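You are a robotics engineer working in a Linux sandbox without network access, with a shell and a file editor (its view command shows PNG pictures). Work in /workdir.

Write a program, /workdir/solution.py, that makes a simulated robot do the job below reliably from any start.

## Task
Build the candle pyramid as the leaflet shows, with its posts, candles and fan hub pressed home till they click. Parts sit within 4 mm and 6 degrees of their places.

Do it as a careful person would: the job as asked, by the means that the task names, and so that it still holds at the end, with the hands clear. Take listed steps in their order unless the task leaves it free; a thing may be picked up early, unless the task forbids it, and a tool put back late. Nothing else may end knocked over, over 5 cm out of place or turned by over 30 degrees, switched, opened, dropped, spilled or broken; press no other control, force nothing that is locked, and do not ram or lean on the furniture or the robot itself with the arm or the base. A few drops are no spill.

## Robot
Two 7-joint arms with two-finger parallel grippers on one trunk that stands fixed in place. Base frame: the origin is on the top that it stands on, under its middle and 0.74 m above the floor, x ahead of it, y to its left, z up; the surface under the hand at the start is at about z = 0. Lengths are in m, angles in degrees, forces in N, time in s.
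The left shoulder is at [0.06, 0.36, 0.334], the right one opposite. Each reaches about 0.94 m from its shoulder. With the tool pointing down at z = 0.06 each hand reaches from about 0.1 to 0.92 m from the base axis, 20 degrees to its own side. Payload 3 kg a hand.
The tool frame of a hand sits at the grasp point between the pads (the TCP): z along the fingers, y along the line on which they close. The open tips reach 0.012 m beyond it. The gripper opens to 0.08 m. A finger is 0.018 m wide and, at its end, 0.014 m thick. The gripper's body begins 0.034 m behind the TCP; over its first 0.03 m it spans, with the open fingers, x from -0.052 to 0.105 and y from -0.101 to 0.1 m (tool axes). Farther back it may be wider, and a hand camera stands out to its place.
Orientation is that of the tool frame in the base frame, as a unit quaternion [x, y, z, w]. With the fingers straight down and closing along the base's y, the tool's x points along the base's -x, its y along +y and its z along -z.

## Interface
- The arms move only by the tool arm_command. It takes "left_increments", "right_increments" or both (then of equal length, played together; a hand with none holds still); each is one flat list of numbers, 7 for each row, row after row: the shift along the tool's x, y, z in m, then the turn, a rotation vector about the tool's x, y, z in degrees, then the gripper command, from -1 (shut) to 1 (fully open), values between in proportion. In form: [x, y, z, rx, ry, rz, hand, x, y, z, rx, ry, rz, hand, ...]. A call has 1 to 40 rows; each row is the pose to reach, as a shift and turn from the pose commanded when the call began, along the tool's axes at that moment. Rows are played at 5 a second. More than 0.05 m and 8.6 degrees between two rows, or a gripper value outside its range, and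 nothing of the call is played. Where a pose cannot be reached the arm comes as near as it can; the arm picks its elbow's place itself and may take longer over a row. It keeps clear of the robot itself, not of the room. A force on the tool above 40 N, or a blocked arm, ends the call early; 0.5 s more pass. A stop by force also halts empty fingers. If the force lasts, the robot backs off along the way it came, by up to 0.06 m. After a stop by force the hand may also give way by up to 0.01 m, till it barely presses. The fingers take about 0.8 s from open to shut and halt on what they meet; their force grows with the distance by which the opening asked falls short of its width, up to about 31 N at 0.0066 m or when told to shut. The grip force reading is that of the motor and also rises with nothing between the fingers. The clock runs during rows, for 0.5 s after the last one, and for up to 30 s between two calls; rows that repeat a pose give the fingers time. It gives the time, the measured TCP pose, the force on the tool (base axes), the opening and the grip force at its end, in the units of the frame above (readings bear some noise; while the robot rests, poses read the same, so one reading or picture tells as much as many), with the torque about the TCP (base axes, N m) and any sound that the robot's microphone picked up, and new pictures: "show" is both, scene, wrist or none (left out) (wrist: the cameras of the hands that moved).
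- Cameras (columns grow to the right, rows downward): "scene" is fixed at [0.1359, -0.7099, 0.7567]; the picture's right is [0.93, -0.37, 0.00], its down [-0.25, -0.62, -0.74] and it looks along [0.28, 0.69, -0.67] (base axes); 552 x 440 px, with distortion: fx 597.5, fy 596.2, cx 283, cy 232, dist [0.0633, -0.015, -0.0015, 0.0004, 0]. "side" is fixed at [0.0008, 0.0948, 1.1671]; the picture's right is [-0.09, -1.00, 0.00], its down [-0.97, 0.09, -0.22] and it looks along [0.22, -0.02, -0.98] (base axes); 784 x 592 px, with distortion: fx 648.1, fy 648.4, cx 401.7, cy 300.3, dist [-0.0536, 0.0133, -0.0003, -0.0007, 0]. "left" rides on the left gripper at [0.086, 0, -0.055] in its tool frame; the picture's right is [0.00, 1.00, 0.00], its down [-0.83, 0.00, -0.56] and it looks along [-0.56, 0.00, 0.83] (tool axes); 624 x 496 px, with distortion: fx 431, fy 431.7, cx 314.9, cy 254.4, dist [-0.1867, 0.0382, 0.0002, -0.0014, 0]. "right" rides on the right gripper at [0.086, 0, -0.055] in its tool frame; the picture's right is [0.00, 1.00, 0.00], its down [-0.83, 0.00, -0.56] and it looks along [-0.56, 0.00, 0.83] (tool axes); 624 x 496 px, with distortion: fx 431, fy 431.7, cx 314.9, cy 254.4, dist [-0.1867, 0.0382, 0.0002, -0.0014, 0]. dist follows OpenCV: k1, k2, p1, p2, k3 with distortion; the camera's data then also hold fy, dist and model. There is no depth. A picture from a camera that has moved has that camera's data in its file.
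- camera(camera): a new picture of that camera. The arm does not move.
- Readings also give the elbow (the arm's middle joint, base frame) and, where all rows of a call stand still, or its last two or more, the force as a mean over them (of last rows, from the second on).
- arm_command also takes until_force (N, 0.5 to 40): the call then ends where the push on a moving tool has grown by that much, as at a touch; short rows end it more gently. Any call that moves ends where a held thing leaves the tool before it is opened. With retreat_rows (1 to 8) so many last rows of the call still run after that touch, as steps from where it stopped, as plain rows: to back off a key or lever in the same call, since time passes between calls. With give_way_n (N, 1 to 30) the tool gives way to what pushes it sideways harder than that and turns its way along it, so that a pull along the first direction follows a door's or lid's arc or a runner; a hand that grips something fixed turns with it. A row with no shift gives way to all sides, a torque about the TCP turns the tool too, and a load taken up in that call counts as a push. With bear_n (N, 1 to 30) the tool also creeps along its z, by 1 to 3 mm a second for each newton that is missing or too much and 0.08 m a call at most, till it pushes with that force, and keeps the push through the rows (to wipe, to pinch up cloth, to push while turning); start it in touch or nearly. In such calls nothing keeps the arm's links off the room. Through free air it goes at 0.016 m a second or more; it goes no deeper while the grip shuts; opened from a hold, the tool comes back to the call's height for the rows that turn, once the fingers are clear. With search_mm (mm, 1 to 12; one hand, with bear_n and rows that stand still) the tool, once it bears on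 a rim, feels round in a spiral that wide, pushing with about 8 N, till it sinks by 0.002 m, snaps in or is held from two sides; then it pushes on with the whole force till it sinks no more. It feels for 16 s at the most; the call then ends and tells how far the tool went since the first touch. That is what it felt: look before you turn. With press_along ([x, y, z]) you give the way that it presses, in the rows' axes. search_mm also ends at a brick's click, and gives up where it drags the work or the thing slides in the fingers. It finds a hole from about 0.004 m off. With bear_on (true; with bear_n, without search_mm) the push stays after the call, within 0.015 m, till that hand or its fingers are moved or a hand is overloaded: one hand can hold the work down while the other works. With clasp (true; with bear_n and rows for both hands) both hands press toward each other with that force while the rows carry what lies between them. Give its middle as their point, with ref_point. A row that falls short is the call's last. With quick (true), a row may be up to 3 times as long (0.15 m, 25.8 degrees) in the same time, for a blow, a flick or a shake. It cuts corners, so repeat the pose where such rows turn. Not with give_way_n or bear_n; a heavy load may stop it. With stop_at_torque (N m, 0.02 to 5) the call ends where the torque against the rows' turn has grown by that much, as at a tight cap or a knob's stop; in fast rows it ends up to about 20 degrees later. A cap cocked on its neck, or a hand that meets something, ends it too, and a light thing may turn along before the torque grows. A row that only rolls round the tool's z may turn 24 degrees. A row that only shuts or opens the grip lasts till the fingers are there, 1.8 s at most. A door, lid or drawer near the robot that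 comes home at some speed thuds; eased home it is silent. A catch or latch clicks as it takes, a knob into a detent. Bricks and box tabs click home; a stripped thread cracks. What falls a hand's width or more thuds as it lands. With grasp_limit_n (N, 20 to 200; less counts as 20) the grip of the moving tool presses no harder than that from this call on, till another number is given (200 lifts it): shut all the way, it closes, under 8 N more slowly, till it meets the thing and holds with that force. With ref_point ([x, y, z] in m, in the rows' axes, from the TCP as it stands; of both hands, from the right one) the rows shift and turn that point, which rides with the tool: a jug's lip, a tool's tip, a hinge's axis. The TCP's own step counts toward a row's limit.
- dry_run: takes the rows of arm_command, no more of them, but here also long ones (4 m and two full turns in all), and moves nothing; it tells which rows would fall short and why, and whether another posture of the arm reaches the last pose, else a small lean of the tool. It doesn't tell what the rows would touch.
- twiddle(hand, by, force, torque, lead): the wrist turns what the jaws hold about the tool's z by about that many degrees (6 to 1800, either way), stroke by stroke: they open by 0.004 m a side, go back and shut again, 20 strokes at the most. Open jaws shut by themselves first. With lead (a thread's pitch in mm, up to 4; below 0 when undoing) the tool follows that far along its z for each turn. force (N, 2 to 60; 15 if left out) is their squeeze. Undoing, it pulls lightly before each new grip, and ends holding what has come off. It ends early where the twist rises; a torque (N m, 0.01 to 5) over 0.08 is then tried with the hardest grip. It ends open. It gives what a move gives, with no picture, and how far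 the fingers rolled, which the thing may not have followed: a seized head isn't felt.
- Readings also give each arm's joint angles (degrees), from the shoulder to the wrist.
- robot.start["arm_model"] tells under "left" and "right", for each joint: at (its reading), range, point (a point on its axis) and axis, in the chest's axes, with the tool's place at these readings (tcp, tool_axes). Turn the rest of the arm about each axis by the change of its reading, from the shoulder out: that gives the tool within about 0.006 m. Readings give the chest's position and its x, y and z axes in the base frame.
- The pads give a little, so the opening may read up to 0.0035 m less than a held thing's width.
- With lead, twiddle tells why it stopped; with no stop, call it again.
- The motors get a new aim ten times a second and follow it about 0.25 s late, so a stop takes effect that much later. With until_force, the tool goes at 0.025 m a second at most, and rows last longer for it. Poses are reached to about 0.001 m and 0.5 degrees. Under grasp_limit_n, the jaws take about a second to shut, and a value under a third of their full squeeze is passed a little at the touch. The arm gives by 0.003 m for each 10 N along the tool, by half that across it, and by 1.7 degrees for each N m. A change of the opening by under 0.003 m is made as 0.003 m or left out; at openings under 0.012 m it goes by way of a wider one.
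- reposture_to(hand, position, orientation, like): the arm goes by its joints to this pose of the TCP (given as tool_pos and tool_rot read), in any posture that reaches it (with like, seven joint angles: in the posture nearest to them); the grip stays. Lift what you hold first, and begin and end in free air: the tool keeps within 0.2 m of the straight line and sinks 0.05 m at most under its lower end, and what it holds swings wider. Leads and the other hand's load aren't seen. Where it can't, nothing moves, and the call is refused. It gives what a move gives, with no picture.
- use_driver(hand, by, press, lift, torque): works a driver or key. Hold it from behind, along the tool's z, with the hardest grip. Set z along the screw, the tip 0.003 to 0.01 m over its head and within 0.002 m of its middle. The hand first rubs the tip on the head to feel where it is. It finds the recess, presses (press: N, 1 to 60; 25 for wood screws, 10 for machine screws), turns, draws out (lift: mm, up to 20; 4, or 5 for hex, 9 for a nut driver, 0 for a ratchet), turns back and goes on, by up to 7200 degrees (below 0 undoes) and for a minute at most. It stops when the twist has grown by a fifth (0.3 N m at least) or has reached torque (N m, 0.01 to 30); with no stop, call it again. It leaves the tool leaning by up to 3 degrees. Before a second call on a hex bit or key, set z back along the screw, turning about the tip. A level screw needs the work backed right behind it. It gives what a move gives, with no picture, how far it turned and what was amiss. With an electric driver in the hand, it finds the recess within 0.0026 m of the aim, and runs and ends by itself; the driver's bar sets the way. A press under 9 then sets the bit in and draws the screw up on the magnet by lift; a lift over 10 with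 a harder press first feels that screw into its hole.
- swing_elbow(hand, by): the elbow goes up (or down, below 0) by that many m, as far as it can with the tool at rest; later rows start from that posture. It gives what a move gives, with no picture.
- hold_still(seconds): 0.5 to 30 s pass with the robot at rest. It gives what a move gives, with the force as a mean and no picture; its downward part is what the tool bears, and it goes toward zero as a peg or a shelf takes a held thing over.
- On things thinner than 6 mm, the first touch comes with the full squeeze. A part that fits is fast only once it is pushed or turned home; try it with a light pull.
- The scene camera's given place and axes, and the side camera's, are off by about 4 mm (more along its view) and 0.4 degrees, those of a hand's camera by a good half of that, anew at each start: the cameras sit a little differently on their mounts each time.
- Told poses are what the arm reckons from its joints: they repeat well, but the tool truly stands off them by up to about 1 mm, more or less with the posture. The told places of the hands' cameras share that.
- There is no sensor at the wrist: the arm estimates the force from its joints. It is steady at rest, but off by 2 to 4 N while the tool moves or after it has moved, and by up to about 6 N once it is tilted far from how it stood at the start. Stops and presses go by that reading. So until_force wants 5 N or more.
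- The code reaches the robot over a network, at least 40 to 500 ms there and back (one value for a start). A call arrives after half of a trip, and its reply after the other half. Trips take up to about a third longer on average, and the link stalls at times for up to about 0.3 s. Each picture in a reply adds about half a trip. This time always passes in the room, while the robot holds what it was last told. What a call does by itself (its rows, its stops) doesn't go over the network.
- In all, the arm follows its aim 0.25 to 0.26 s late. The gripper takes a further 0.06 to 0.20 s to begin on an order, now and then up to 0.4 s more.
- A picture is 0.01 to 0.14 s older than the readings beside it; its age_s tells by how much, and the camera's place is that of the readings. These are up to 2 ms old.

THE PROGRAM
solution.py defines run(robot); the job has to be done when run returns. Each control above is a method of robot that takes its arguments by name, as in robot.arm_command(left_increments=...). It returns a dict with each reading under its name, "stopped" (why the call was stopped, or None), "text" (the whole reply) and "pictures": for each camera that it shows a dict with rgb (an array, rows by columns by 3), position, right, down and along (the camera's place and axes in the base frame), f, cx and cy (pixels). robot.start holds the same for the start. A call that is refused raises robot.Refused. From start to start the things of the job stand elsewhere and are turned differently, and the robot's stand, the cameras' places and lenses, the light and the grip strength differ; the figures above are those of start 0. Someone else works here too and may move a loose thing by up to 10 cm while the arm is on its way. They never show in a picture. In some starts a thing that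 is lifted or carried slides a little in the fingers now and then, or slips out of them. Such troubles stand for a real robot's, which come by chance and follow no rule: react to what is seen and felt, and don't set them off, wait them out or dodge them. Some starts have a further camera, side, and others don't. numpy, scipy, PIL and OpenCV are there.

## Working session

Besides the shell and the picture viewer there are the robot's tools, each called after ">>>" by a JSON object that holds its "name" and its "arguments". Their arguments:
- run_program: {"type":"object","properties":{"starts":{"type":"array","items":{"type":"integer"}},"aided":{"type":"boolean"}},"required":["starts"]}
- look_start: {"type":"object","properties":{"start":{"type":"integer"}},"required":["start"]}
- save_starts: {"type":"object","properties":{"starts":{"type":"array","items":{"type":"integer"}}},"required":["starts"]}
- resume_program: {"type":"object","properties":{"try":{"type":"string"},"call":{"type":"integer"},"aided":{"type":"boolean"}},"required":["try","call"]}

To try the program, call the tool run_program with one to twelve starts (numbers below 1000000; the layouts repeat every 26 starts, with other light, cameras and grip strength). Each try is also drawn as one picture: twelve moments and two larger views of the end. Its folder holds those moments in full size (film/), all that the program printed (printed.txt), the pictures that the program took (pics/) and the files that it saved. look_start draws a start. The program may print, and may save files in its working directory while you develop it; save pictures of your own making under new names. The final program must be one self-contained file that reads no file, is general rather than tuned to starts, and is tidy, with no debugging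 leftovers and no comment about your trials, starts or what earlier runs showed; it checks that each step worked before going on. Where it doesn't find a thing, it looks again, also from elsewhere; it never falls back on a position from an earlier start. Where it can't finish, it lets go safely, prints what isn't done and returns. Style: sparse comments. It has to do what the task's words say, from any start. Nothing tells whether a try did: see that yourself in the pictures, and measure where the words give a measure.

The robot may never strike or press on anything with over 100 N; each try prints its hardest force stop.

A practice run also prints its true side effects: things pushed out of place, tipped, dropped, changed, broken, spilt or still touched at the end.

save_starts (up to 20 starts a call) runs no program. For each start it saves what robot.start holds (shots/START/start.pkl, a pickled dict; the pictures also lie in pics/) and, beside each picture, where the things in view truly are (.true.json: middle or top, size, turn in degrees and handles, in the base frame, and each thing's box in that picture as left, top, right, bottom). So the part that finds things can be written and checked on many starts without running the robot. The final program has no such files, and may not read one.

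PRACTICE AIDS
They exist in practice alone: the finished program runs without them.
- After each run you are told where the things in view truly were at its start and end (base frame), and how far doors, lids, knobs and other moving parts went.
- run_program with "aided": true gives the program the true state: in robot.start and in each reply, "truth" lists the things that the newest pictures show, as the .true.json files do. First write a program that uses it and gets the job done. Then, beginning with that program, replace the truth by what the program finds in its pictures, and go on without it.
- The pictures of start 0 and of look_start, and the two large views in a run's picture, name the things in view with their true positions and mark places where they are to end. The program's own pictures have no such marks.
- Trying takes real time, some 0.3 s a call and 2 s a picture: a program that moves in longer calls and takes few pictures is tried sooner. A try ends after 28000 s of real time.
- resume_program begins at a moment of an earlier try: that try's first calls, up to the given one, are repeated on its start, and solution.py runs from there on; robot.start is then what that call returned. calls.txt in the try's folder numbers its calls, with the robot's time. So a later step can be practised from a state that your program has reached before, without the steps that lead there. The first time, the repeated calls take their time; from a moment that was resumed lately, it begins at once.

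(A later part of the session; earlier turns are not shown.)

```bash
cd /workdir && wc -l src/*.py dev/*.py && cat build.py
```

```text
   197 src/a_geom.py
   107 src/b_shapes.py
   256 src/c_vision.py
    76 src/d_search.py
   102 src/e_chain.py
   117 src/f_room.py
   196 src/g_arm.py
   132 src/h_survey.py
   206 src/i_plan.py
    95 src/j_see.py
   144 src/k_work.py
    39 dev/ba.py
    16 dev/e1.py
    24 dev/e2.py
    51 dev/e3.py
    50 dev/e4.py
    26 dev/e5.py
    26 dev/e6.py
    17 dev/e7.py
    27 dev/e8.py
    13 dev/e9.py
     4 dev/ed.py
    98 dev/hooks.py
    10 dev/mont.py
    43 dev/optpost.py
    22 dev/optshape.py
    24 dev/prof.py
    21 dev/rect.py
  1628 dev/sol.py
    15 dev/st.py
     8 dev/t1.py
     7 dev/t_hold.py
    35 dev/t_plan.py
    34 dev/t_survey.py
    11 dev/t_sv.py
     8 dev/top.py
    16 dev/tri.py
    10 dev/vballs.py
    20 dev/vchart.py
    11 dev/vf.py
    49 dev/viz.py
    87 dev/xlib.py
  4078 total
import glob,sys
src=''.join(open(f).read() for f in sorted(glob.glob('/workdir/src/*.py')))
open('/workdir/dev/sol.py','w').write(src)
extra=''.join('\n\n'+open(f).read() for f in sys.argv[1:] if f!='-n')
if '-n' not in sys.argv: open('/workdir/solution.py','w').write(src+extra)
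```

```bash
cd /workdir && cat src/a_geom.py src/b_shapes.py
```

```text
"""Builds the candle pyramid: turntable, posts, bridge, candles, hub and vanes, in the leaflet's order."""
import heapq
import itertools
from dataclasses import dataclass, field
from functools import cached_property, lru_cache

import cv2
import numpy as np
from scipy import ndimage
from scipy.spatial import ConvexHull, cKDTree
from scipy.spatial.transform import Rotation

MM = 1e-3
HANDS = ("left", "right")
UP = np.array([0.0, 0.0, 1.0])


class Setback(Exception):
    """A step did not work out; it may be tried again."""


# ---------------------------------------------------------------- rigid motions

def shift(x=0.0, y=0.0, z=0.0):
    pose = np.eye(4)
    pose[:3, 3] = x, y, z
    return pose


def rigid(rotation, position=(0, 0, 0)):
    pose = shift(*position)
    pose[:3, :3] = rotation
    return pose


def turn(axis, degrees):
    return rigid(Rotation.from_euler(axis, degrees, degrees=True).as_matrix())


def from_twist(twist):
    return rigid(Rotation.from_rotvec(twist[3:]).as_matrix(), twist[:3])


def to_twist(pose):
    return np.r_[pose[:3, 3], Rotation.from_matrix(pose[:3, :3]).as_rotvec()]


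def inv(pose):
    return np.linalg.inv(pose)


def apply(pose, points):
    return np.asarray(points) @ pose[:3, :3].T + pose[:3, 3]


def norm(vectors):
    return np.linalg.norm(vectors, axis=-1)


def dot(a, b):
    return (a * b).sum(-1)


def unit(vectors):
    vectors = np.asarray(vectors, float)
    return vectors / np.maximum(norm(vectors), 1e-12)[..., None]


def apart(a, b):
    """Distance in metres and angle in degrees between two poses."""
    twist = to_twist(inv(a) @ b)
    return norm(twist[:3]), np.degrees(norm(twist[3:]))


def tilt_of(pose):
    return np.degrees(np.arccos(np.clip(pose[2, 2], -1, 1)))


def bearing(vector):
    return np.degrees(np.arctan2(vector[1], vector[0]))


def righted(pose, pivot=(0, 0, 0)):
    """The pose after the least turn about one of its own points that sets its z upright."""
    axis = unit(np.cross(pose[:3, 2], UP)) * np.radians(tilt_of(pose))
    rotation = Rotation.from_rotvec(axis).as_matrix() @ pose[:3, :3]
    return rigid(rotation, apply(pose, pivot) - rotation @ np.asarray(pivot, float))


# ---------------------------------------------------------------- shapes

def circle(radius, sides, x=0.0, y=0.0, phase=0.0):
    angles = np.radians(phase) + np.arange(sides) * 2 * np.pi / sides
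    return np.c_[x + radius * np.cos(angles), y + radius * np.sin(angles)]


def level(outline, z):
    return np.c_[outline, np.full(len(outline), float(z))]


def oblong(x0, x1, y0, y1):
    return np.array([(x0, y0), (x1, y0), (x1, y1), (x0, y1)], float)


class Shape:
    """A body drawn in millimetres: edges for fitting, convex solids for hiding, a skin for clearance."""

    def __init__(self, spacing=1.5, grain=3.0):
        self.spacing, self.grain = spacing * MM, grain * MM
        self.edge_rows, self.hulls, self.skin_rows = [], [], []

    def edge(self, a, b, normal_a, normal_b, paint):
        count = max(1, round(norm(b - a) / self.spacing))
        for k in range(count):
            point = a + (b - a) * (k + 0.5) / count
            self.edge_rows.append(np.r_[point, (b - a) / count, normal_a, normal_b, PAINTS.index(paint)])

    def cover(self, a, b, c, d, paint):
        along, across = (np.linspace(0, 1, 2 + int(max(norm(p - q), norm(r - s)) / self.grain * 1.5))
                         for p, q, r, s in ((a, b, c, d), (a, d, b, c)))
        s, t = (grid.reshape(-1, 1) for grid in np.meshgrid(along, across))
        self.skin_rows.append(level((a + s * (b - a)) * (1 - t) + (d + s * (c - d)) * t, PAINTS.index(paint)))

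    def loft(self, rings, paint):
        rings = np.array(rings) * MM
        closed = np.concatenate([rings[:1] * 0 + rings[0].mean(0), rings, rings[:1] * 0 + rings[-1].mean(0)])
        after = np.roll(closed, -1, axis=1)
        normals = unit(np.cross(after[1:] - closed[:-1], closed[1:] - after[:-1]))
        for i, j in np.ndindex(normals.shape[:2]):
            self.cover(closed[i, j], after[i, j], after[i + 1, j], closed[i + 1, j], paint)
            if i > 0:
                self.edge(closed[i, j], after[i, j], normals[i - 1, j], normals[i, j], paint)
            if 0 < i < len(normals) - 1 and normals[i, j - 1] @ normals[i, j] < 0.9999:
                self.edge(closed[i, j], closed[i + 1, j], normals[i, j - 1], normals[i, j], paint)
        for low, high in zip(rings, rings[1:]):
            if norm(low.mean(0) - high.mean(0)) > 1e-6:
                self.hulls.append(np.r_[low, high])
        return self

    def lathe(self, profile, paint, sides=20, x=0.0, y=0.0):
        return self.loft([level(circle(r, sides, x, y), z) for r, z in profile], paint)

    def prism(self, outline, z0, z1, paint, pose=np.eye(4)):
        return self.loft([apply(pose, level(outline, z)) for z in (z0, z1)], paint)

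    def mark(self, outline, z, paint):
        """A patch of another colour on an upward face, such as the mouth of a hole."""
        ring = level(outline, z) * MM
        self.skin_rows.append(level(0.75 * ring + 0.25 * ring.mean(0), PAINTS.index(paint)))
        for a, b in zip(ring, np.roll(ring, -1, axis=0)):
            self.edge(a, b, UP, unit(np.cross(b - a, UP)) * 1e-3 - UP, paint)
        return self

    def join(self, other, pose):
        rows, turned = np.array(other.edge_rows), pose[:3, :3].T
        self.edge_rows += list(np.c_[apply(pose, rows[:, :3]), rows[:, 3:12] @ np.kron(np.eye(3), turned), rows[:, 12]])
        self.hulls += [apply(pose, hull) for hull in other.hulls]
        return self

    @cached_property
    def edges(self):
        rows = np.array(self.edge_rows)
        return rows[:, 0:3], rows[:, 3:6], rows[:, 6:9], rows[:, 9:12], rows[:, 12].astype(int)

    @cached_property
    def planes(self):
        solids = [np.unique(ConvexHull(points).equations.round(6), axis=0) for points in self.hulls]
        return np.vstack(solids), np.cumsum([0] + [len(solid) for solid in solids[:-1]])

    @cached_property
    def corners(self):
        return np.vstack(self.hulls)

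    @cached_property
    def middle(self):
        return (self.corners.min(0) + self.corners.max(0)) / 2

    @cached_property
    def radius(self):
        return norm(self.corners - self.middle).max()

    @cached_property
    def skin(self):
        points = np.r_[self.corners, np.vstack(self.skin_rows)[:, :3]]
        return points[np.unique(np.floor(points / self.grain), axis=0, return_index=True)[1]]

    def hides(self, eye, points, swell):
        """Which lines of sight from the eye to the points pass through the body, grown by swell."""
        hidden = shaded(np.r_[self.middle, self.radius + swell][None], eye, points)
        if hidden.any():
            planes, starts = self.planes
            slope = (points[hidden] - eye) @ planes[:, :3].T + 1e-12
            crossing = (swell - planes[:, :3] @ eye - planes[:, 3]) / slope
            enter = np.maximum.reduceat(np.where(slope < 0, crossing, 0), starts, axis=1)
            leave = np.minimum.reduceat(np.where(slope > 0, crossing, 1), starts, axis=1)
            hidden[hidden] = (np.maximum(enter, 0) < np.minimum(leave, 1)).any(1)
        return hidden


# log(red / green) and log(green / blue) of each material less those of the table, and their spreads
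COLOURS = {"pine": (0.135, 0.21, 0.04, 0.07), "walnut": (0.265, 0.1, 0.055, 0.065), "red": (0.64, -0.08, 0.2, 0.09),
           "green": (-0.42, 0.1, 0.16, 0.14), "white": (-0.025, -0.1, 0.018, 0.035), "brass": (0.1, 0.56, 0.08, 0.13),
           "table": (0, 0, 0.015, 0.022), "shade": (0.04, 0.075, 0.018, 0.03), "floor": (0.025, -0.055, 0.013, 0.025)}
PAINTS = (*COLOURS, "dark", "any")
POST_HOLES = circle(60, 3, phase=90)
CANDLE_HOLES = circle(82, 3, phase=30)
HUB_SLOTS = [turn("z", 60 * k) @ shift(23 * MM, 0, 18 * MM) for k in range(6)]
HOLDER_SLOTS = [turn("z", side) @ shift(18 * MM, y * MM, 24 * MM) for side in (90, -90) for y in (-70, 0, 70)]
STORES = {"post": ("rack", [shift(x, 0, 0.01) for x in (-0.05, 0, 0.05)]), "vane": ("holder", HOLDER_SLOTS),
          "candle": ("rack", [shift(x, -0.05, 0.01) for x in (-0.05, 0, 0.05)]),
          "turntable": ("rack", [shift(0, 0.08, 0.004)])}


def base_shape():
    shape = Shape(2.5, 6).lathe([(100.6, 0), (101.7, 3.5), (101.7, 18.3), (100.9, 20.7), (99.5, 22)], "walnut", 80)
    for x, y in POST_HOLES:
        shape.mark(circle(5, 24, x, y), 22, "dark")
    for x, y in CANDLE_HOLES:
        shape.mark(circle(8.3, 32, x, y), 22.4, "dark").mark(circle(16.1, 48, x, y), 22.4, "brass")
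    return shape.mark(circle(4.3, 16), 22.3, "dark").mark(circle(8, 24), 22.3, "any")


def turntable_shape():
    shape = Shape().lathe([(2.2, 0), (3, 1), (3, 22)], "any", 12).lathe([(44, 22), (44, 26)], "white", 64)
    shape.lathe([(6.5, 26), (6.5, 124)], "walnut", 16).lathe([(2.9, 124), (2.9, 198.5), (2, 200)], "any", 12)
    for x, y in circle(28, 3):
        shape.lathe([(11.5, 32), (1.5, 86)], "green", 12, x, y)
    return shape


def post_shape():
    return Shape().lathe([(2.8, 0), (4, 1.2), (4, 12), (7.9, 12), (7.9, 24.5), (5.4, 28), (7.8, 34), (6.5, 42.5),
                          (6.5, 107.5), (7.8, 115), (5.4, 120), (7.9, 125), (7.9, 137), (3, 137), (3, 147.3),
                          (1.8, 148.8)], "pine", 16)


def candle_shape():
    return Shape().lathe([(5.8, 0), (7, 1.5), (7, 68.5), (2, 78)], "red", 16)


def bridge_shape():
    shape = Shape().prism(circle(17, 12), 8, 22, "walnut").mark(circle(3.8, 20), 20.3, "dark")
    arm = np.array([(0, -12), (65.5, -9.7), (70.5, -6), (70.5, 6), (65.5, 9.7), (0, 12)])
    for x, y in POST_HOLES:
        shape.prism(arm, 0, 8, "walnut", turn("z", bearing((x, y)))).mark(circle(3.5, 16, x, y), 6.8, "any")
    return shape


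def hub_shape():
    shape = Shape().prism(circle(35.8, 6, phase=30), 0, 18, "red")
    for k in range(6):
        shape.mark(apply(turn("z", 60 * k), level(oblong(19.9, 26.1, -3.1, 3.1), 0))[:, :2], 17.1, "dark")
    return shape.lathe([(7, 18), (7, 37.7), (3.2, 42), (4.9, 47), (1.1, 54)], "any", 16)


def vane_shape():
    shape = Shape(1.0, 2).prism(oblong(-5, 9.9, -6, 6), 0, 15, "pine")
    shape.prism(oblong(-2.9, 2.9, -2.9, 2.9), -11.5, 0, "pine")
    angles = np.radians(np.linspace(0, 103, 7))
    half = np.r_[np.c_[80 + 12 * np.cos(angles), 11.5 + 12 * np.sin(angles)], [(9.9, 5.4)]]
    shape.spacing = 2 * MM
    return shape.prism(np.r_[half[::-1] * (1, -1), half], -1.3, 1.3, "pine", shift(z=8) @ turn("x", 30))


def rack_shape():
    return Shape(4, 6).prism(oblong(-74, 74, -74, 124), 0, 22, "pine").mark(circle(3.6, 16, 0, 80), 22, "dark")


def holder_shape():
    shape = Shape(3, 4).prism(oblong(-95, 95, -28, 28), 0, 24, "pine")
    for slot in HOLDER_SLOTS:
        shape.mark(oblong(-2.9, 2.9, -2.9, 2.9) + slot[:2, 3] / MM, 24, "dark")
    return shape


def leaflet_shape():
    return Shape(8, 10).loft([level(oblong(-212, 212, y, y + 2), z) for y, z in ((0, 3), (150, 260))], "white")


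def mast_shape():
    shape = Shape(50, 8).lathe([(50, 0), (50, 80)], "any").prism(oblong(-110, 75, -24, 24), 80, 110, "any")
    return shape.loft([level(circle(23, 12, x), z) for x, z in ((0, 110), (-165, 900))], "any")


SHAPES = {"base": base_shape(), "turntable": turntable_shape(), "post": post_shape(), "candle": candle_shape(),
          "bridge": bridge_shape(), "hub": hub_shape(), "vane": vane_shape(), "rack": rack_shape(),
          "holder": holder_shape(), "leaflet": leaflet_shape(), "mast": mast_shape()}


def hand_boxes(opening):
    """The hand's half on the tool's +y side as boxes (x0, x1, y0, y1, z0, z1) in millimetres, the finger first."""
    gap = opening / 2 / MM
    return np.array([(-8.8, 8.8, gap, gap + 14.5, -23, 11.5), (-10.5, 10.5, gap + 4, gap + 30, -34, -23),
                     (-21, 21, -101, 101, -110, -34), (-52, -20, -17, 17, -82, -43), (73, 113, -22, 22, -85, -46),
                     (20, 90, -12, 12, -102, -64), (-47, 47, -88, 88, -160, -108)])


@lru_cache(maxsize=None)
def fingers_shape(millimetres):
    shape = Shape(50, 50)
    for (x0, x1, y0, y1, z0, z1), side in itertools.product(hand_boxes(millimetres * MM)[:2], (0, 180)):
        shape.loft([apply(turn("z", side), level(oblong(x0 - k, x1 + k, y0, y1 + 8 * k), z))
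                    for z, k in ((z0, 2), (z1, 0))], "any")
    return shape
```

```bash
cd /workdir && cat src/c_vision.py src/d_search.py src/e_chain.py
```

```text
# ---------------------------------------------------------------- pictures

MOUNT = rigid(np.c_[(0, 1, 0), unit((-0.8269, 0, -0.5623)), unit((-0.5623, 0, 0.8269))], (0.0857, 0, -0.0543))


@dataclass
class Lens:
    """What is learnt about one camera: how it sits on its mount and how it renders the table's colour."""
    offset: np.ndarray = field(default_factory=lambda: np.eye(4))
    table: np.ndarray = None

    def learn_table(self, shots):
        tones = np.vstack([shot.tones[:360:4, ::4].reshape(-1, 3) for shot in shots])
        tones = tones[tones[:, 0] > np.percentile(tones[:, 0], 30)]
        counts, a, b = np.histogram2d(*tones[:, 1:].T, 100, [(-0.3, 0.5), (-0.2, 0.6)])
        i, j = np.unravel_index(ndimage.gaussian_filter(counts, (2, 4)).argmax(), counts.shape)
        self.table = np.median(tones[norm(tones[:, 1:] - (a[i], b[j])) < 0.05], axis=0).astype(np.float32)


class Shot:
    def __init__(self, picture, lens):
        self.rgb, self.lens = picture["rgb"], lens
        axes = np.c_[picture["right"], picture["down"], picture["along"]]
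        self.told = rigid(Rotation.from_matrix(axes).as_matrix(), picture["position"])
        self.tool = self.told @ inv(MOUNT)
        self.focal = np.array([picture["f"], picture.get("fy", picture["f"])])
        self.centre = np.array([picture["cx"], picture["cy"]])
        self.dist = np.array(picture.get("dist", np.zeros(5)), float)
        self.size = np.array(self.rgb.shape[1::-1])
        self.blockers, self.balls = [], np.zeros((0, 4))

    @property
    def pose(self):
        return self.told @ self.lens.offset

    @property
    def eye(self):
        return self.pose[:3, 3]

    def project(self, points):
        pose = self.pose
        local = (points - pose[:3, 3]) @ pose[:3, :3]
        depth = np.maximum(local[..., 2], 1e-4)
        x, y = np.clip(local[..., 0] / depth, -2, 2), np.clip(local[..., 1] / depth, -2, 2)
        k1, k2, p1, p2, k3 = self.dist
        r2 = x * x + y * y
        gain = 1 + r2 * (k1 + r2 * (k2 + r2 * k3))
        return self.centre + self.focal * np.stack([x * gain + 2 * p1 * x * y + p2 * (r2 + 2 * x * x),
                                                    y * gain + p1 * (r2 + 2 * y * y) + 2 * p2 * x * y], -1)

    def frames(self, pixels, margin=3):
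        return ((pixels > margin) & (pixels < self.size - 1 - margin)).all(-1)

    @cached_property
    def tones(self):
        """Log brightness and the two log colour ratios, which shading leaves alone."""
        r, g, b = cv2.split(np.log(cv2.GaussianBlur(self.rgb.astype(np.float32), (0, 0), 0.7) + 12))
        return np.dstack([(r + 2 * g + b) / 4, r - g, g - b])

    @cached_property
    def signal(self):
        """Colour channels scaled to their grain, in which edges are looked for."""
        r, g, b = cv2.split(cv2.GaussianBlur(self.rgb.astype(np.float32), (0, 0), 0.6))
        channels = np.dstack([(r + 2 * g + b) / 4, r - g, (r + g) / 2 - b])
        grain = np.median(np.abs(channels[2:] - channels[:-2]), axis=(0, 1))
        return channels / np.hypot(grain, (1.5, 0.7, 0.9)).astype(np.float32)

    @cached_property
    def paints(self):
        """For each pixel, how likely it shows each of the paints."""
        light, a, b = cv2.split(self.tones - self.lens.table)
        odds = np.dstack([(1 + (((a - a0) / da) ** 2 + ((b - b0) / db) ** 2) / 6) ** -4
                          for a0, b0, da, db in COLOURS.values()])
        odds[..., PAINTS.index("white")] *= light > -0.6
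        odds /= odds.sum(-1, keepdims=True) + 0.02
        return np.dstack([odds, np.clip(-2 * light - 1.2, 0, 1), np.ones_like(light)])

    def open_view(self, blockers):
        """A mask of the pixels that show neither the robot nor any of the given shapes."""
        mask = np.ones(self.rgb.shape[:2], np.float32)
        solids = [apply(pose, hull) for shape, pose in [*blockers, *self.blockers] for hull in shape.hulls]
        round_ = unit(np.random.default_rng(0).normal(size=(80, 3)))
        for points in solids + [ball[:3] + 1.1 * ball[3] * round_ for ball in self.balls]:
            points = points[unit(points - self.eye) @ self.pose[:3, 2] > 0.3]
            if len(points) > 2:
                cv2.fillConvexPoly(mask, cv2.convexHull(self.project(points).round().astype(np.int32)), 0)
        return cv2.erode(mask, np.ones((3, 3)), borderValue=0)


def sample(image, pixels):
    pixels = np.asarray(pixels, np.float32)
    return cv2.remap(image, pixels[..., 0], pixels[..., 1], cv2.INTER_LINEAR, borderMode=cv2.BORDER_REPLICATE)


def shaded(balls, eye, points):
    """Which lines of sight from the eye to the points pass through one of the balls."""
    rays, centres = points - eye, balls[:, :3] - eye
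    share = np.clip(rays @ centres.T / dot(rays, rays)[:, None], 0, 1)
    return (norm(share[..., None] * rays[:, None] - centres) < balls[:, 3]).any(1)


def paint_at(shot, pixels, paints):
    column, row = np.moveaxis(np.clip(pixels.round().astype(int), 0, shot.size - 1), -1, 0)
    return shot.paints[row, column, paints]


# ---------------------------------------------------------------- fitting shapes to edges

def outline(shape, pose, shot, blockers):
    """Points of the shape's edges that the shot should show, with their pixels, normals, weights and paints."""
    points, tangents, first, second, paints = shape.edges
    eye = apply(inv(pose), shot.eye)
    front_a, front_b = (((eye - points) * normals).sum(1) > 0 for normals in (first, second))
    bend = (first * second).sum(1)
    rim = (front_a != front_b) & (front_a | (bend > -0.99))
    keep = np.flatnonzero(rim | (front_a & front_b & (bend < 0.3)))
    placed = apply(pose, points[keep])
    keep = keep[shot.frames(shot.project(placed)) & ~shaded(shot.balls, shot.eye, placed)]
    outward = unit(first[keep] + second[keep])
    clear = np.where(bend[keep, None] < -0.99, 2.2 * first[keep], 0.3 * outward) * MM
    seen = ~shape.hides(eye, points[keep] + clear, -0.05 * MM)
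    keep, outward = keep[seen], outward[seen]
    for other, where in [*blockers, *shot.blockers]:
        seen = ~other.hides(apply(inv(where), shot.eye), apply(inv(where) @ pose, points[keep]), 0.6 * MM)
        keep, outward = keep[seen], outward[seen]
    pixels, ahead, beside = (shot.project(apply(pose, points[keep] + step))
                             for step in (0, tangents[keep], outward * 0.2 * MM))
    normals = unit(ahead - pixels)[:, ::-1] * (1, -1)
    normals *= np.where(((beside - pixels) * normals).sum(1) < 0, -1, 1)[:, None]
    weights = np.minimum(norm(ahead - pixels) / 3, 1) * np.where(rim[keep], 1, 0.4)
    return apply(pose, points[keep]), pixels, normals, weights, paints[keep]


class Scan:
    """Edge strength along the normals of a shape's outline, and how the outline moves with the shape."""

    def __init__(self, shape, pose, shots, frame, reach, blockers=()):
        self.step = 0.5 if reach <= 8 else 1.0
        self.offsets = np.arange(-reach, reach + self.step / 2, self.step)
        parts = [self.along_normals(shot, frame, *outline(shape, pose, shot, blockers)) for shot in shots]
        self.owner = np.concatenate([np.full(len(part[0]), k) for k, part in enumerate(parts)])
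        self.weights, self.slope, self.support, self.motion, self.lens_motion = map(np.concatenate, zip(*parts))

    def along_normals(self, shot, frame, points, pixels, normals, weights, paints):
        if not len(points):
            return weights, *np.zeros((2, 0, len(self.offsets))), *np.zeros((2, 0, 6))
        lines = pixels[:, None] + normals[:, None] * self.offsets[:, None]
        across, along = normals[:, None], normals[:, None, ::-1] * (1, -1)
        change = sum(sample(shot.signal, lines + k * along + across * 0.75)
                     - sample(shot.signal, lines + k * along - across * 0.75) for k in (-1.5, 0, 1.5)) / 3
        drift = sample(shot.signal, lines + along * 1.5) - sample(shot.signal, lines - along * 1.5)
        slope = norm(change)
        support = slope ** 2 / (slope ** 2 + 2 * norm(drift) ** 2 + 16)
        support *= (slope / (ndimage.maximum_filter1d(slope, int(4 / self.step) + 1) + 1e-6)) ** 2
        support *= 0.3 + 0.7 * paint_at(shot, lines - across * 2, paints[:, None])
        gradient = np.stack([((shot.project(points + 1e-4 * axis) - pixels) * normals).sum(1) / 1e-4
                             for axis in np.eye(3)], 1)
        own, lens = (np.c_[gradient @ f[:3, :3], np.cross(points - f[:3, 3], gradient) @ f[:3, :3]]
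                     for f in (frame, shot.pose))
        return weights, slope, support, own, -lens

    def search(self, start, spread):
        """The best twist within the spread, by sampling ever more narrowly round the best samples."""
        rng = np.random.default_rng(0)
        rows = rng.permutation(len(self.weights))[:350]
        motion, weights = self.motion[rows] * spread / self.step, self.weights[rows] / self.weights[rows].sum()
        samples = rng.normal(size=(1500, 6)) * rng.uniform(0.2, 1.3, (1500, 1))
        for blur in np.geomspace(len(self.offsets) / 14, 1.0, 6):
            support = np.pad(ndimage.gaussian_filter1d(self.support[rows], blur), ((0, 0), (1, 1)))
            columns = np.clip((samples @ motion.T + support.shape[1] / 2).astype(int), 0, support.shape[1] - 1)
            score = support[np.arange(len(rows)), columns] @ weights
            score *= np.exp(-0.006 * ((samples + start / spread) ** 2).sum(1))
            best = samples[np.argsort(-score)[:40]]
            a, b, c = rng.integers(0, 40, (3, 700))
            samples = np.r_[best, best[a // 2] + rng.uniform(0.1, 0.8, (700, 1)) * (best[b] - best[c])]
        return best[0] * spread

    def matches(self, expected, width):
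        """For each normal, the offset of the likeliest edge near the expected one, and its support."""
        left, middle, right = self.slope[:, :-2], self.slope[:, 1:-1], self.slope[:, 2:]
        peak = (middle > left) & (middle >= right)
        offsets = self.offsets[1:-1] + peak * self.step * (left - right) / (2 * (left - 2 * middle + right) - 1e-9)
        score = peak * self.support[:, 1:-1] * np.exp(-0.5 * ((offsets - expected[:, None]) / width) ** 2)
        pick = np.arange(len(score)), score.argmax(1)
        return offsets[pick], score[pick]

    def solve(self, motion, start, spread, widths):
        twist = np.zeros(len(spread))
        for width in widths:
            offsets, support = self.matches(motion @ twist, width)
            weighted = motion.T * (self.weights * support * 0.5)
            twist = np.linalg.solve(weighted @ motion + np.diag(spread ** -2.0),
                                    weighted @ offsets - start / spread ** 2)
        return twist


@dataclass
class Fit:
    pose: np.ndarray
    quality: float = 0.0
    per_shot: tuple = (0.0,)


def leeway(xy, z, tilt, yaw):
    """Standard deviations, given in millimetres and degrees, as a twist."""
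    return np.r_[np.array([xy, xy, z]) * MM, np.radians([tilt, tilt, yaw])]


def fit(shape, pose, shots, spread, frame=None, reaches=(24, 8), blockers=()):
    """Refines a pose, known to the spread in the frame's axes, until the shape's edges lie on the pictures'."""
    if frame is None:
        frame = shift(*apply(pose, shape.middle))
    twist, moved = np.zeros(6), pose
    if not shots:
        return Fit(pose)
    for reach in (*reaches, 4, 3):
        scan = Scan(shape, moved, shots, frame @ shift(*twist[:3]), reach, blockers)
        if scan.weights.sum() < 8:
            return Fit(pose, 0.0, (0.0,) * len(shots))
        if reach > 4:
            step = scan.search(twist, spread * min(1, reach / reaches[0]))
        else:
            step = scan.solve(scan.motion, twist, spread, (2, 1.5, 1, 1) if reach == 4 else (1, 0.8, 0.8))
        twist = twist + step
        moved = frame @ from_twist(twist) @ inv(frame) @ pose
    support = scan.matches(scan.motion @ step, 1.2)[1] * scan.weights
    per_shot = [support[scan.owner == k].sum() / max(scan.weights[scan.owner == k].sum(), 8) for k in range(len(shots))]
    return Fit(moved, support.sum() / scan.weights.sum(), tuple(per_shot))


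def calibrate(lens, base, shots, blockers=()):
    """Finds the camera's true seat on its mount from several views of the base; returns the base's fit."""
    shape = SHAPES["base"]
    seen = [fit(shape, base, [shot], leeway(5, 4, 0.5, 2), blockers=blockers) for shot in shots]
    good = [(shot, inv(shot.pose) @ found.pose) for shot, found in zip(shots, seen) if found.quality > 0.35]
    if len(good) < 3:
        return Fit(base)
    spread = np.r_[leeway(20, 0.4, 0.03, 10), leeway(3, 3, 0.3, 0.3)]
    shots, before, rows, gaps = [shot for shot, _ in good], lens.offset, [], []
    for shot, relative in good:
        turned = shot.pose[:3, :3]
        rows.append(np.c_[np.eye(3), -turned] / MM)
        gaps.append(((shot.pose @ relative)[:3, 3] - base[:3, 3]) / MM)
    rough = np.linalg.lstsq(np.vstack([*rows, np.diag(1 / spread[[0, 1, 2, 6, 7, 8]])]),
                            np.r_[np.concatenate(gaps), np.zeros(6)], rcond=None)[0]
    lens.offset = before @ shift(*rough[3:])
    pose = rigid(righted(good[0][0].pose @ good[0][1])[:3, :3], base[:3, 3] + rough[:3])
    for reach, widths in ((8, (4, 3, 2)), (4, (2, 1.5, 1)), (3, (1, 0.8, 0.8))):
        frame = shift(*pose[:3, 3])
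        scan = Scan(shape, pose, shots, frame, reach, blockers)
        start = np.r_[0, 0, pose[2, 3], np.cross(UP, pose[:3, 2]), to_twist(lens.offset)]
        step = scan.solve(np.c_[scan.motion, scan.lens_motion], start, spread, widths)
        pose, lens.offset = frame @ from_twist(step[:6]) @ inv(frame) @ pose, lens.offset @ from_twist(step[6:])
    return fit(shape, pose, shots, leeway(1, 0.1, 0.01, 1), reaches=(), blockers=blockers)


# ---------------------------------------------------------------- searching the table

def resting(kind, pitch=0.0, roll=0.0, yaw=0.0):
    pose = turn("y", pitch) @ turn("x", roll) @ turn("z", yaw)
    return shift(z=-apply(pose, SHAPES[kind].corners)[:, 2].min()) @ pose


# the ways in which each thing can lie on the table, with the turn after which it looks the same again
RESTS = {
    "leaflet": [(turn("z", yaw), 90) for yaw in (45, 135, 225, 315)],
    "base": [(np.eye(4), 120)], "rack": [(np.eye(4), 180)], "holder": [(np.eye(4), 180)],
    "turntable": [(np.eye(4), 120)] + [(resting("turntable", pitch, 0, yaw), 360)
                                       for pitch in (27.8, 103.4) for yaw in (0, 30, 60, 90)],
    "bridge": [(np.eye(4), 120), (resting("bridge", 180), 120)],
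    "hub": [(np.eye(4), 60), (resting("hub", 90), 360), (resting("hub", 129.7), 360)],
    "post": [(resting("post", 90), 360)], "candle": [(resting("candle", 90), 360), (np.eye(4), 1)],
    "vane": [(resting("vane", 10.8, -30), 360)],
}
# turns after which a thing looks nearly the same
TWINS = {"vane": [shift(z=0.016) @ turn("x", 180)], "post": [shift(z=0.149) @ turn("x", 180)],
         "candle": [shift(z=0.073) @ turn("x", 180)], "bridge": [shift(z=0.022) @ turn("y", 180)],
         "base": [turn("z", 120), turn("z", 240)], "rack": [shift(y=0.05) @ turn("z", 180)], "holder": [turn("z", 180)]}


class Chart:
    """The paints that several pictures agree on, in level layers over the table, with known things left out."""

    def __init__(self, shots, blockers, cell):
        self.shots, self.cell, self.layers = shots, cell, {}
        self.masks = [shot.open_view(blockers) for shot in shots]
        spots = np.array([shot.eye - shot.pose[:3, 2] * shot.eye[2] / min(shot.pose[2, 2], -0.4) for shot in shots])
        low, high = np.maximum(spots[:, :2].min(0) - 0.36, (-0.1, -1.2)), spots[:, :2].max(0) + 0.36
        self.grid = np.stack(np.meshgrid(*map(np.arange, low, high, (cell, cell)), [0.0], indexing="ij"), -1)[:, :, 0]

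    def layer(self, height):
        index = round(height / self.cell / 2.5)
        if index not in self.layers:
            total, count = 0.03, 0.1
            for shot, mask in zip(self.shots, self.masks):
                pixels = shot.project(self.grid + UP * index * self.cell * 2.5)
                seen = sample(mask, pixels)[..., None]
                total, count = total + seen * sample(shot.paints, pixels), count + seen
            self.layers[index] = np.pad(np.moveaxis(total / count, -1, 0), ((0, 0), (60, 60), (60, 60)), constant_values=0.3)
        return self.layers[index]

    def probes(self, shape, pose):
        """Points that should show a paint of the shape and points round it that should not, with their weights."""
        rng, rows = np.random.default_rng(0), np.vstack(shape.skin_rows)
        rows = rows[rows[:, 3] < PAINTS.index("table")]
        rows = rows[np.unique(np.floor(rows / shape.grain), axis=0, return_index=True)[1]]
        rows[:, :3] = apply(pose, rows[:, :3])
        share = np.bincount(rows[:, 3].astype(int))[rows[:, 3].astype(int)] ** -0.6
        inside = rng.choice(rows, 90, p=share / share.sum())
        outside = rng.choice(rows, 4000) + np.c_[3 * self.cell * unit(rng.normal(size=(4000, 2))), np.zeros((4000, 2))]
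        outside = outside[cKDTree(rows[:, :2]).query(outside[:, :2])[0] > 1.7 * self.cell][:60]
        return np.r_[level(inside, 1 / len(inside)), level(outside, -1 / len(outside))]

    def guesses(self, kind, rests, least):
        """Poses at which the colours suggest such a thing, the likeliest first."""
        shape, (rows, columns), found = SHAPES[kind], self.grid.shape[:2], []
        for rest, period in rests:
            rest = shift(*-apply(rest, shape.middle)[:2] * (kind != "bridge")) @ rest
            probes = self.probes(shape, rest)
            maps = [self.layer(z)[int(paint)] for _, _, z, paint, _ in probes]
            best, best_yaw = np.full((2, rows, columns), -1, np.float32)
            for yaw in np.arange(0, period, np.clip(np.degrees(1.6 * self.cell / norm(probes[:, :2]).max()), 3, 10)):
                score = np.zeros((rows, columns), np.float32)
                steps = (apply(turn("z", yaw), probes[:, :3])[:, :2] / self.cell).round().astype(int) + 60
                for values, (i, j), weight in zip(maps, steps, probes[:, 4]):
                    cv2.scaleAdd(values[i:i + rows, j:j + columns], weight, score, score)
                best_yaw[score > best], best = yaw, np.maximum(score, best)
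            for i, j in np.argwhere((best == ndimage.maximum_filter(best, 9)) & (best > least)):
                found.append((best[i, j], shift(*self.grid[i, j]) @ turn("z", best_yaw[i, j]) @ rest))
        return sorted(found, key=lambda guess: -guess[0])


# ---------------------------------------------------------------- arm geometry

def spin(axis, angles):
    cross, angles = np.cross(np.eye(3), axis), np.asarray(angles)[..., None, None]
    return np.eye(3) + np.sin(angles) * cross + (1 - np.cos(angles)) * (cross @ cross)


def times(matrices, vectors):
    return (matrices @ vectors[..., None])[..., 0]


def angle_about(axis, u, v):
    return np.arctan2(np.cross(u, v) @ axis, dot(u, v) - (u @ axis) * (v @ axis))


def angles_for(axis, u, v, product):
    """The two turns of u about the axis that give it this dot product with v; NaN where there are none."""
    with np.errstate(invalid="ignore", divide="ignore"):
        half = np.arccos((product - (u @ axis) * (v @ axis)) / norm(np.cross(axis, u)) / norm(np.cross(axis, v)))
    return angle_about(axis, u, v)[..., None] + half[..., None] * (1, -1)


class Chain:
    """Kinematics of a seven-joint arm whose joints 1 to 3 meet at the shoulder and 5 and 6 at the wrist."""

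    def __init__(self, start, hand):
        model, chest = start["arm_model"][hand], rigid(np.transpose(start["chest axes"]), start["chest position"])
        self.zero, self.limits = np.radians(model["at"]), np.radians(model["range"])
        self.limits[3, 0], self.limits[5, 1] = np.radians([14, 138])  # neither stretched out nor folded on the forearm
        self.points, self.axes = apply(chest, model["point"]), unit(model["axis"] @ chest[:3, :3].T)
        self.tcp = chest @ rigid(Rotation.from_matrix(np.transpose(model["tool_axes"])).as_matrix(), model["tcp"])
        _, shoulder, upper, elbow, wrist, _, head = self.points
        across, hinge, forward = *self.axes[[1, 3]], self.tcp[:3, 2]
        inward = self.axes[5] * (-1 if hand == "left" else 1)
        forearm = wrist + self.axes[4] * (self.axes[4] @ (elbow - wrist))
        foot = shoulder * (1, 1, 0)
        balls = [(0, foot + (x, y, 0.03), 0.068) for x in (0, -0.09) for y in (-0.03, 0.03)]
        balls += [(0, foot + (0, 0, z), 0.064) for z in (0.09, 0.14, 0.19, 0.25)]
        balls += [(1, shoulder + k * across, 0.062) for k in (-0.07, 0, 0.07)]
        balls += [(2, shoulder + k * (upper - shoulder), 0.065) for k in (0.3, 0.55, 0.8)]
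        balls += [(3, elbow + k * hinge, 0.06) for k in (-0.05, 0.05)]
        balls += [(4, forearm + k * (wrist - forearm), 0.06) for k in (0.15, 0.35, 0.5)]
        balls += [(5, forearm + k * (wrist - forearm) + 0.09 * k * inward, 0.05) for k in (0.55, 0.7, 0.85)]
        balls += [(5, wrist + k * inward, 0.055) for k in (0, 0.04, 0.08)]
        balls += [(6, head + (k + (wrist - head) @ forward) * forward, 0.05) for k in (-0.015, 0.025, 0.06)]
        self.links, self.centres, self.radii = map(np.array, zip(*balls))

    def frames(self, joints):
        frames = [np.broadcast_to(np.eye(4), (*joints.shape[:-1], 4, 4))]
        for axis, point, angle in zip(self.axes, self.points, np.moveaxis(joints - self.zero, -1, 0)):
            step = frames[0].copy()
            step[..., :3, :3] = spin(axis, angle)
            step[..., :3, 3] = point - step[..., :3, :3] @ point
            frames.append(frames[-1] @ step)
        return np.stack(frames, -3)

    def tool(self, joints):
        return self.frames(joints)[..., 7, :, :] @ self.tcp

    def balls(self, joints):
        frames = self.frames(joints)[..., self.links, :, :]
        return times(frames[..., :3, :3], self.centres) + frames[..., :3, 3]

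    def postures(self, poses, step=6):
        """All postures for each pose, with the last joint taken in steps of so many degrees; NaN if out of reach."""
        a1, a2, a3, a4, a5, a6, a7 = self.axes
        _, shoulder, _, elbow, wrist, _, head = self.points
        motion = np.reshape(poses, (-1, 1, 4, 4)) @ inv(self.tcp)
        d7 = np.arange(*self.limits[6], np.radians(step)) - self.zero[6]
        link = motion[..., :3, :3] @ spin(a7, -d7)
        back = shoulder - motion[..., :3, 3] - motion[..., :3, :3] @ head - link @ (wrist - head)
        u, v = wrist - elbow, shoulder - elbow
        d4 = angles_for(a4, u, v, (u @ u + v @ v - dot(back, back)) / 2)[..., 1]
        p, r = times(link.swapaxes(-1, -2), back), spin(a4, -d4) @ v - u
        d6 = angles_for(a6, p, a5, r @ a5)
        d5 = angle_about(a5, times(spin(a6, d6), p[:, :, None]), r[:, :, None])
        ball = link[:, :, None] @ spin(a6, -d6) @ spin(a5, -d5) @ spin(a4, -d4)[:, :, None]
        d2 = angles_for(a2, a3, a1, ball @ a3 @ a1)
        d1 = angle_about(a1, spin(a2, d2) @ a3, (ball @ a3)[..., None, :])
        d3 = angle_about(a3, (a1 @ ball)[..., None, :], a1 @ spin(a2, d2))
        joints = np.stack(np.broadcast_arrays(d1, d2, d3, d4[..., None, None], d5[..., None], d6[..., None],
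                                              d7[:, None, None]), -1) + self.zero
        middle = self.limits.mean(1)
        joints = (joints - middle + np.pi) % (2 * np.pi) - np.pi + middle
        first = np.abs(joints[..., 0, 2:3]) < np.abs(joints[..., 1, 2:3])
        return np.where(first, joints[..., 0, :], joints[..., 1, :]).reshape(len(motion), -1, 7)

    def strain(self, joints):
        """How awkward postures are; infinite beyond the joints' ranges."""
        spare = np.degrees(np.minimum(joints - self.limits[:, 0], self.limits[:, 1] - joints))
        cost = (joints - np.radians([0, 0, 0, 110, 0, 60, -20])) ** 2 @ (0.05, 0.03, 0.6, 0.05, 0.25, 0.12, 0.03)
        cost += (np.maximum(0, 1 - spare / 22) ** 2).sum(-1) * 2
        cost += (np.maximum(0, np.degrees(joints[..., :2]) - 45) ** 2).sum(-1) / 250
        return np.where(spare.min(-1) > 3, cost, np.inf)

    def nearest(self, pose, joints):
        """The easy posture for the pose that lies nearest to the given one, or None."""
        options = self.postures(pose, 1)[0]
        cost = np.nan_to_num(((options - joints) ** 2).sum(1)) + 0.3 * self.strain(options)
        return options[cost.argmin()] if np.isfinite(cost.min()) else None
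```

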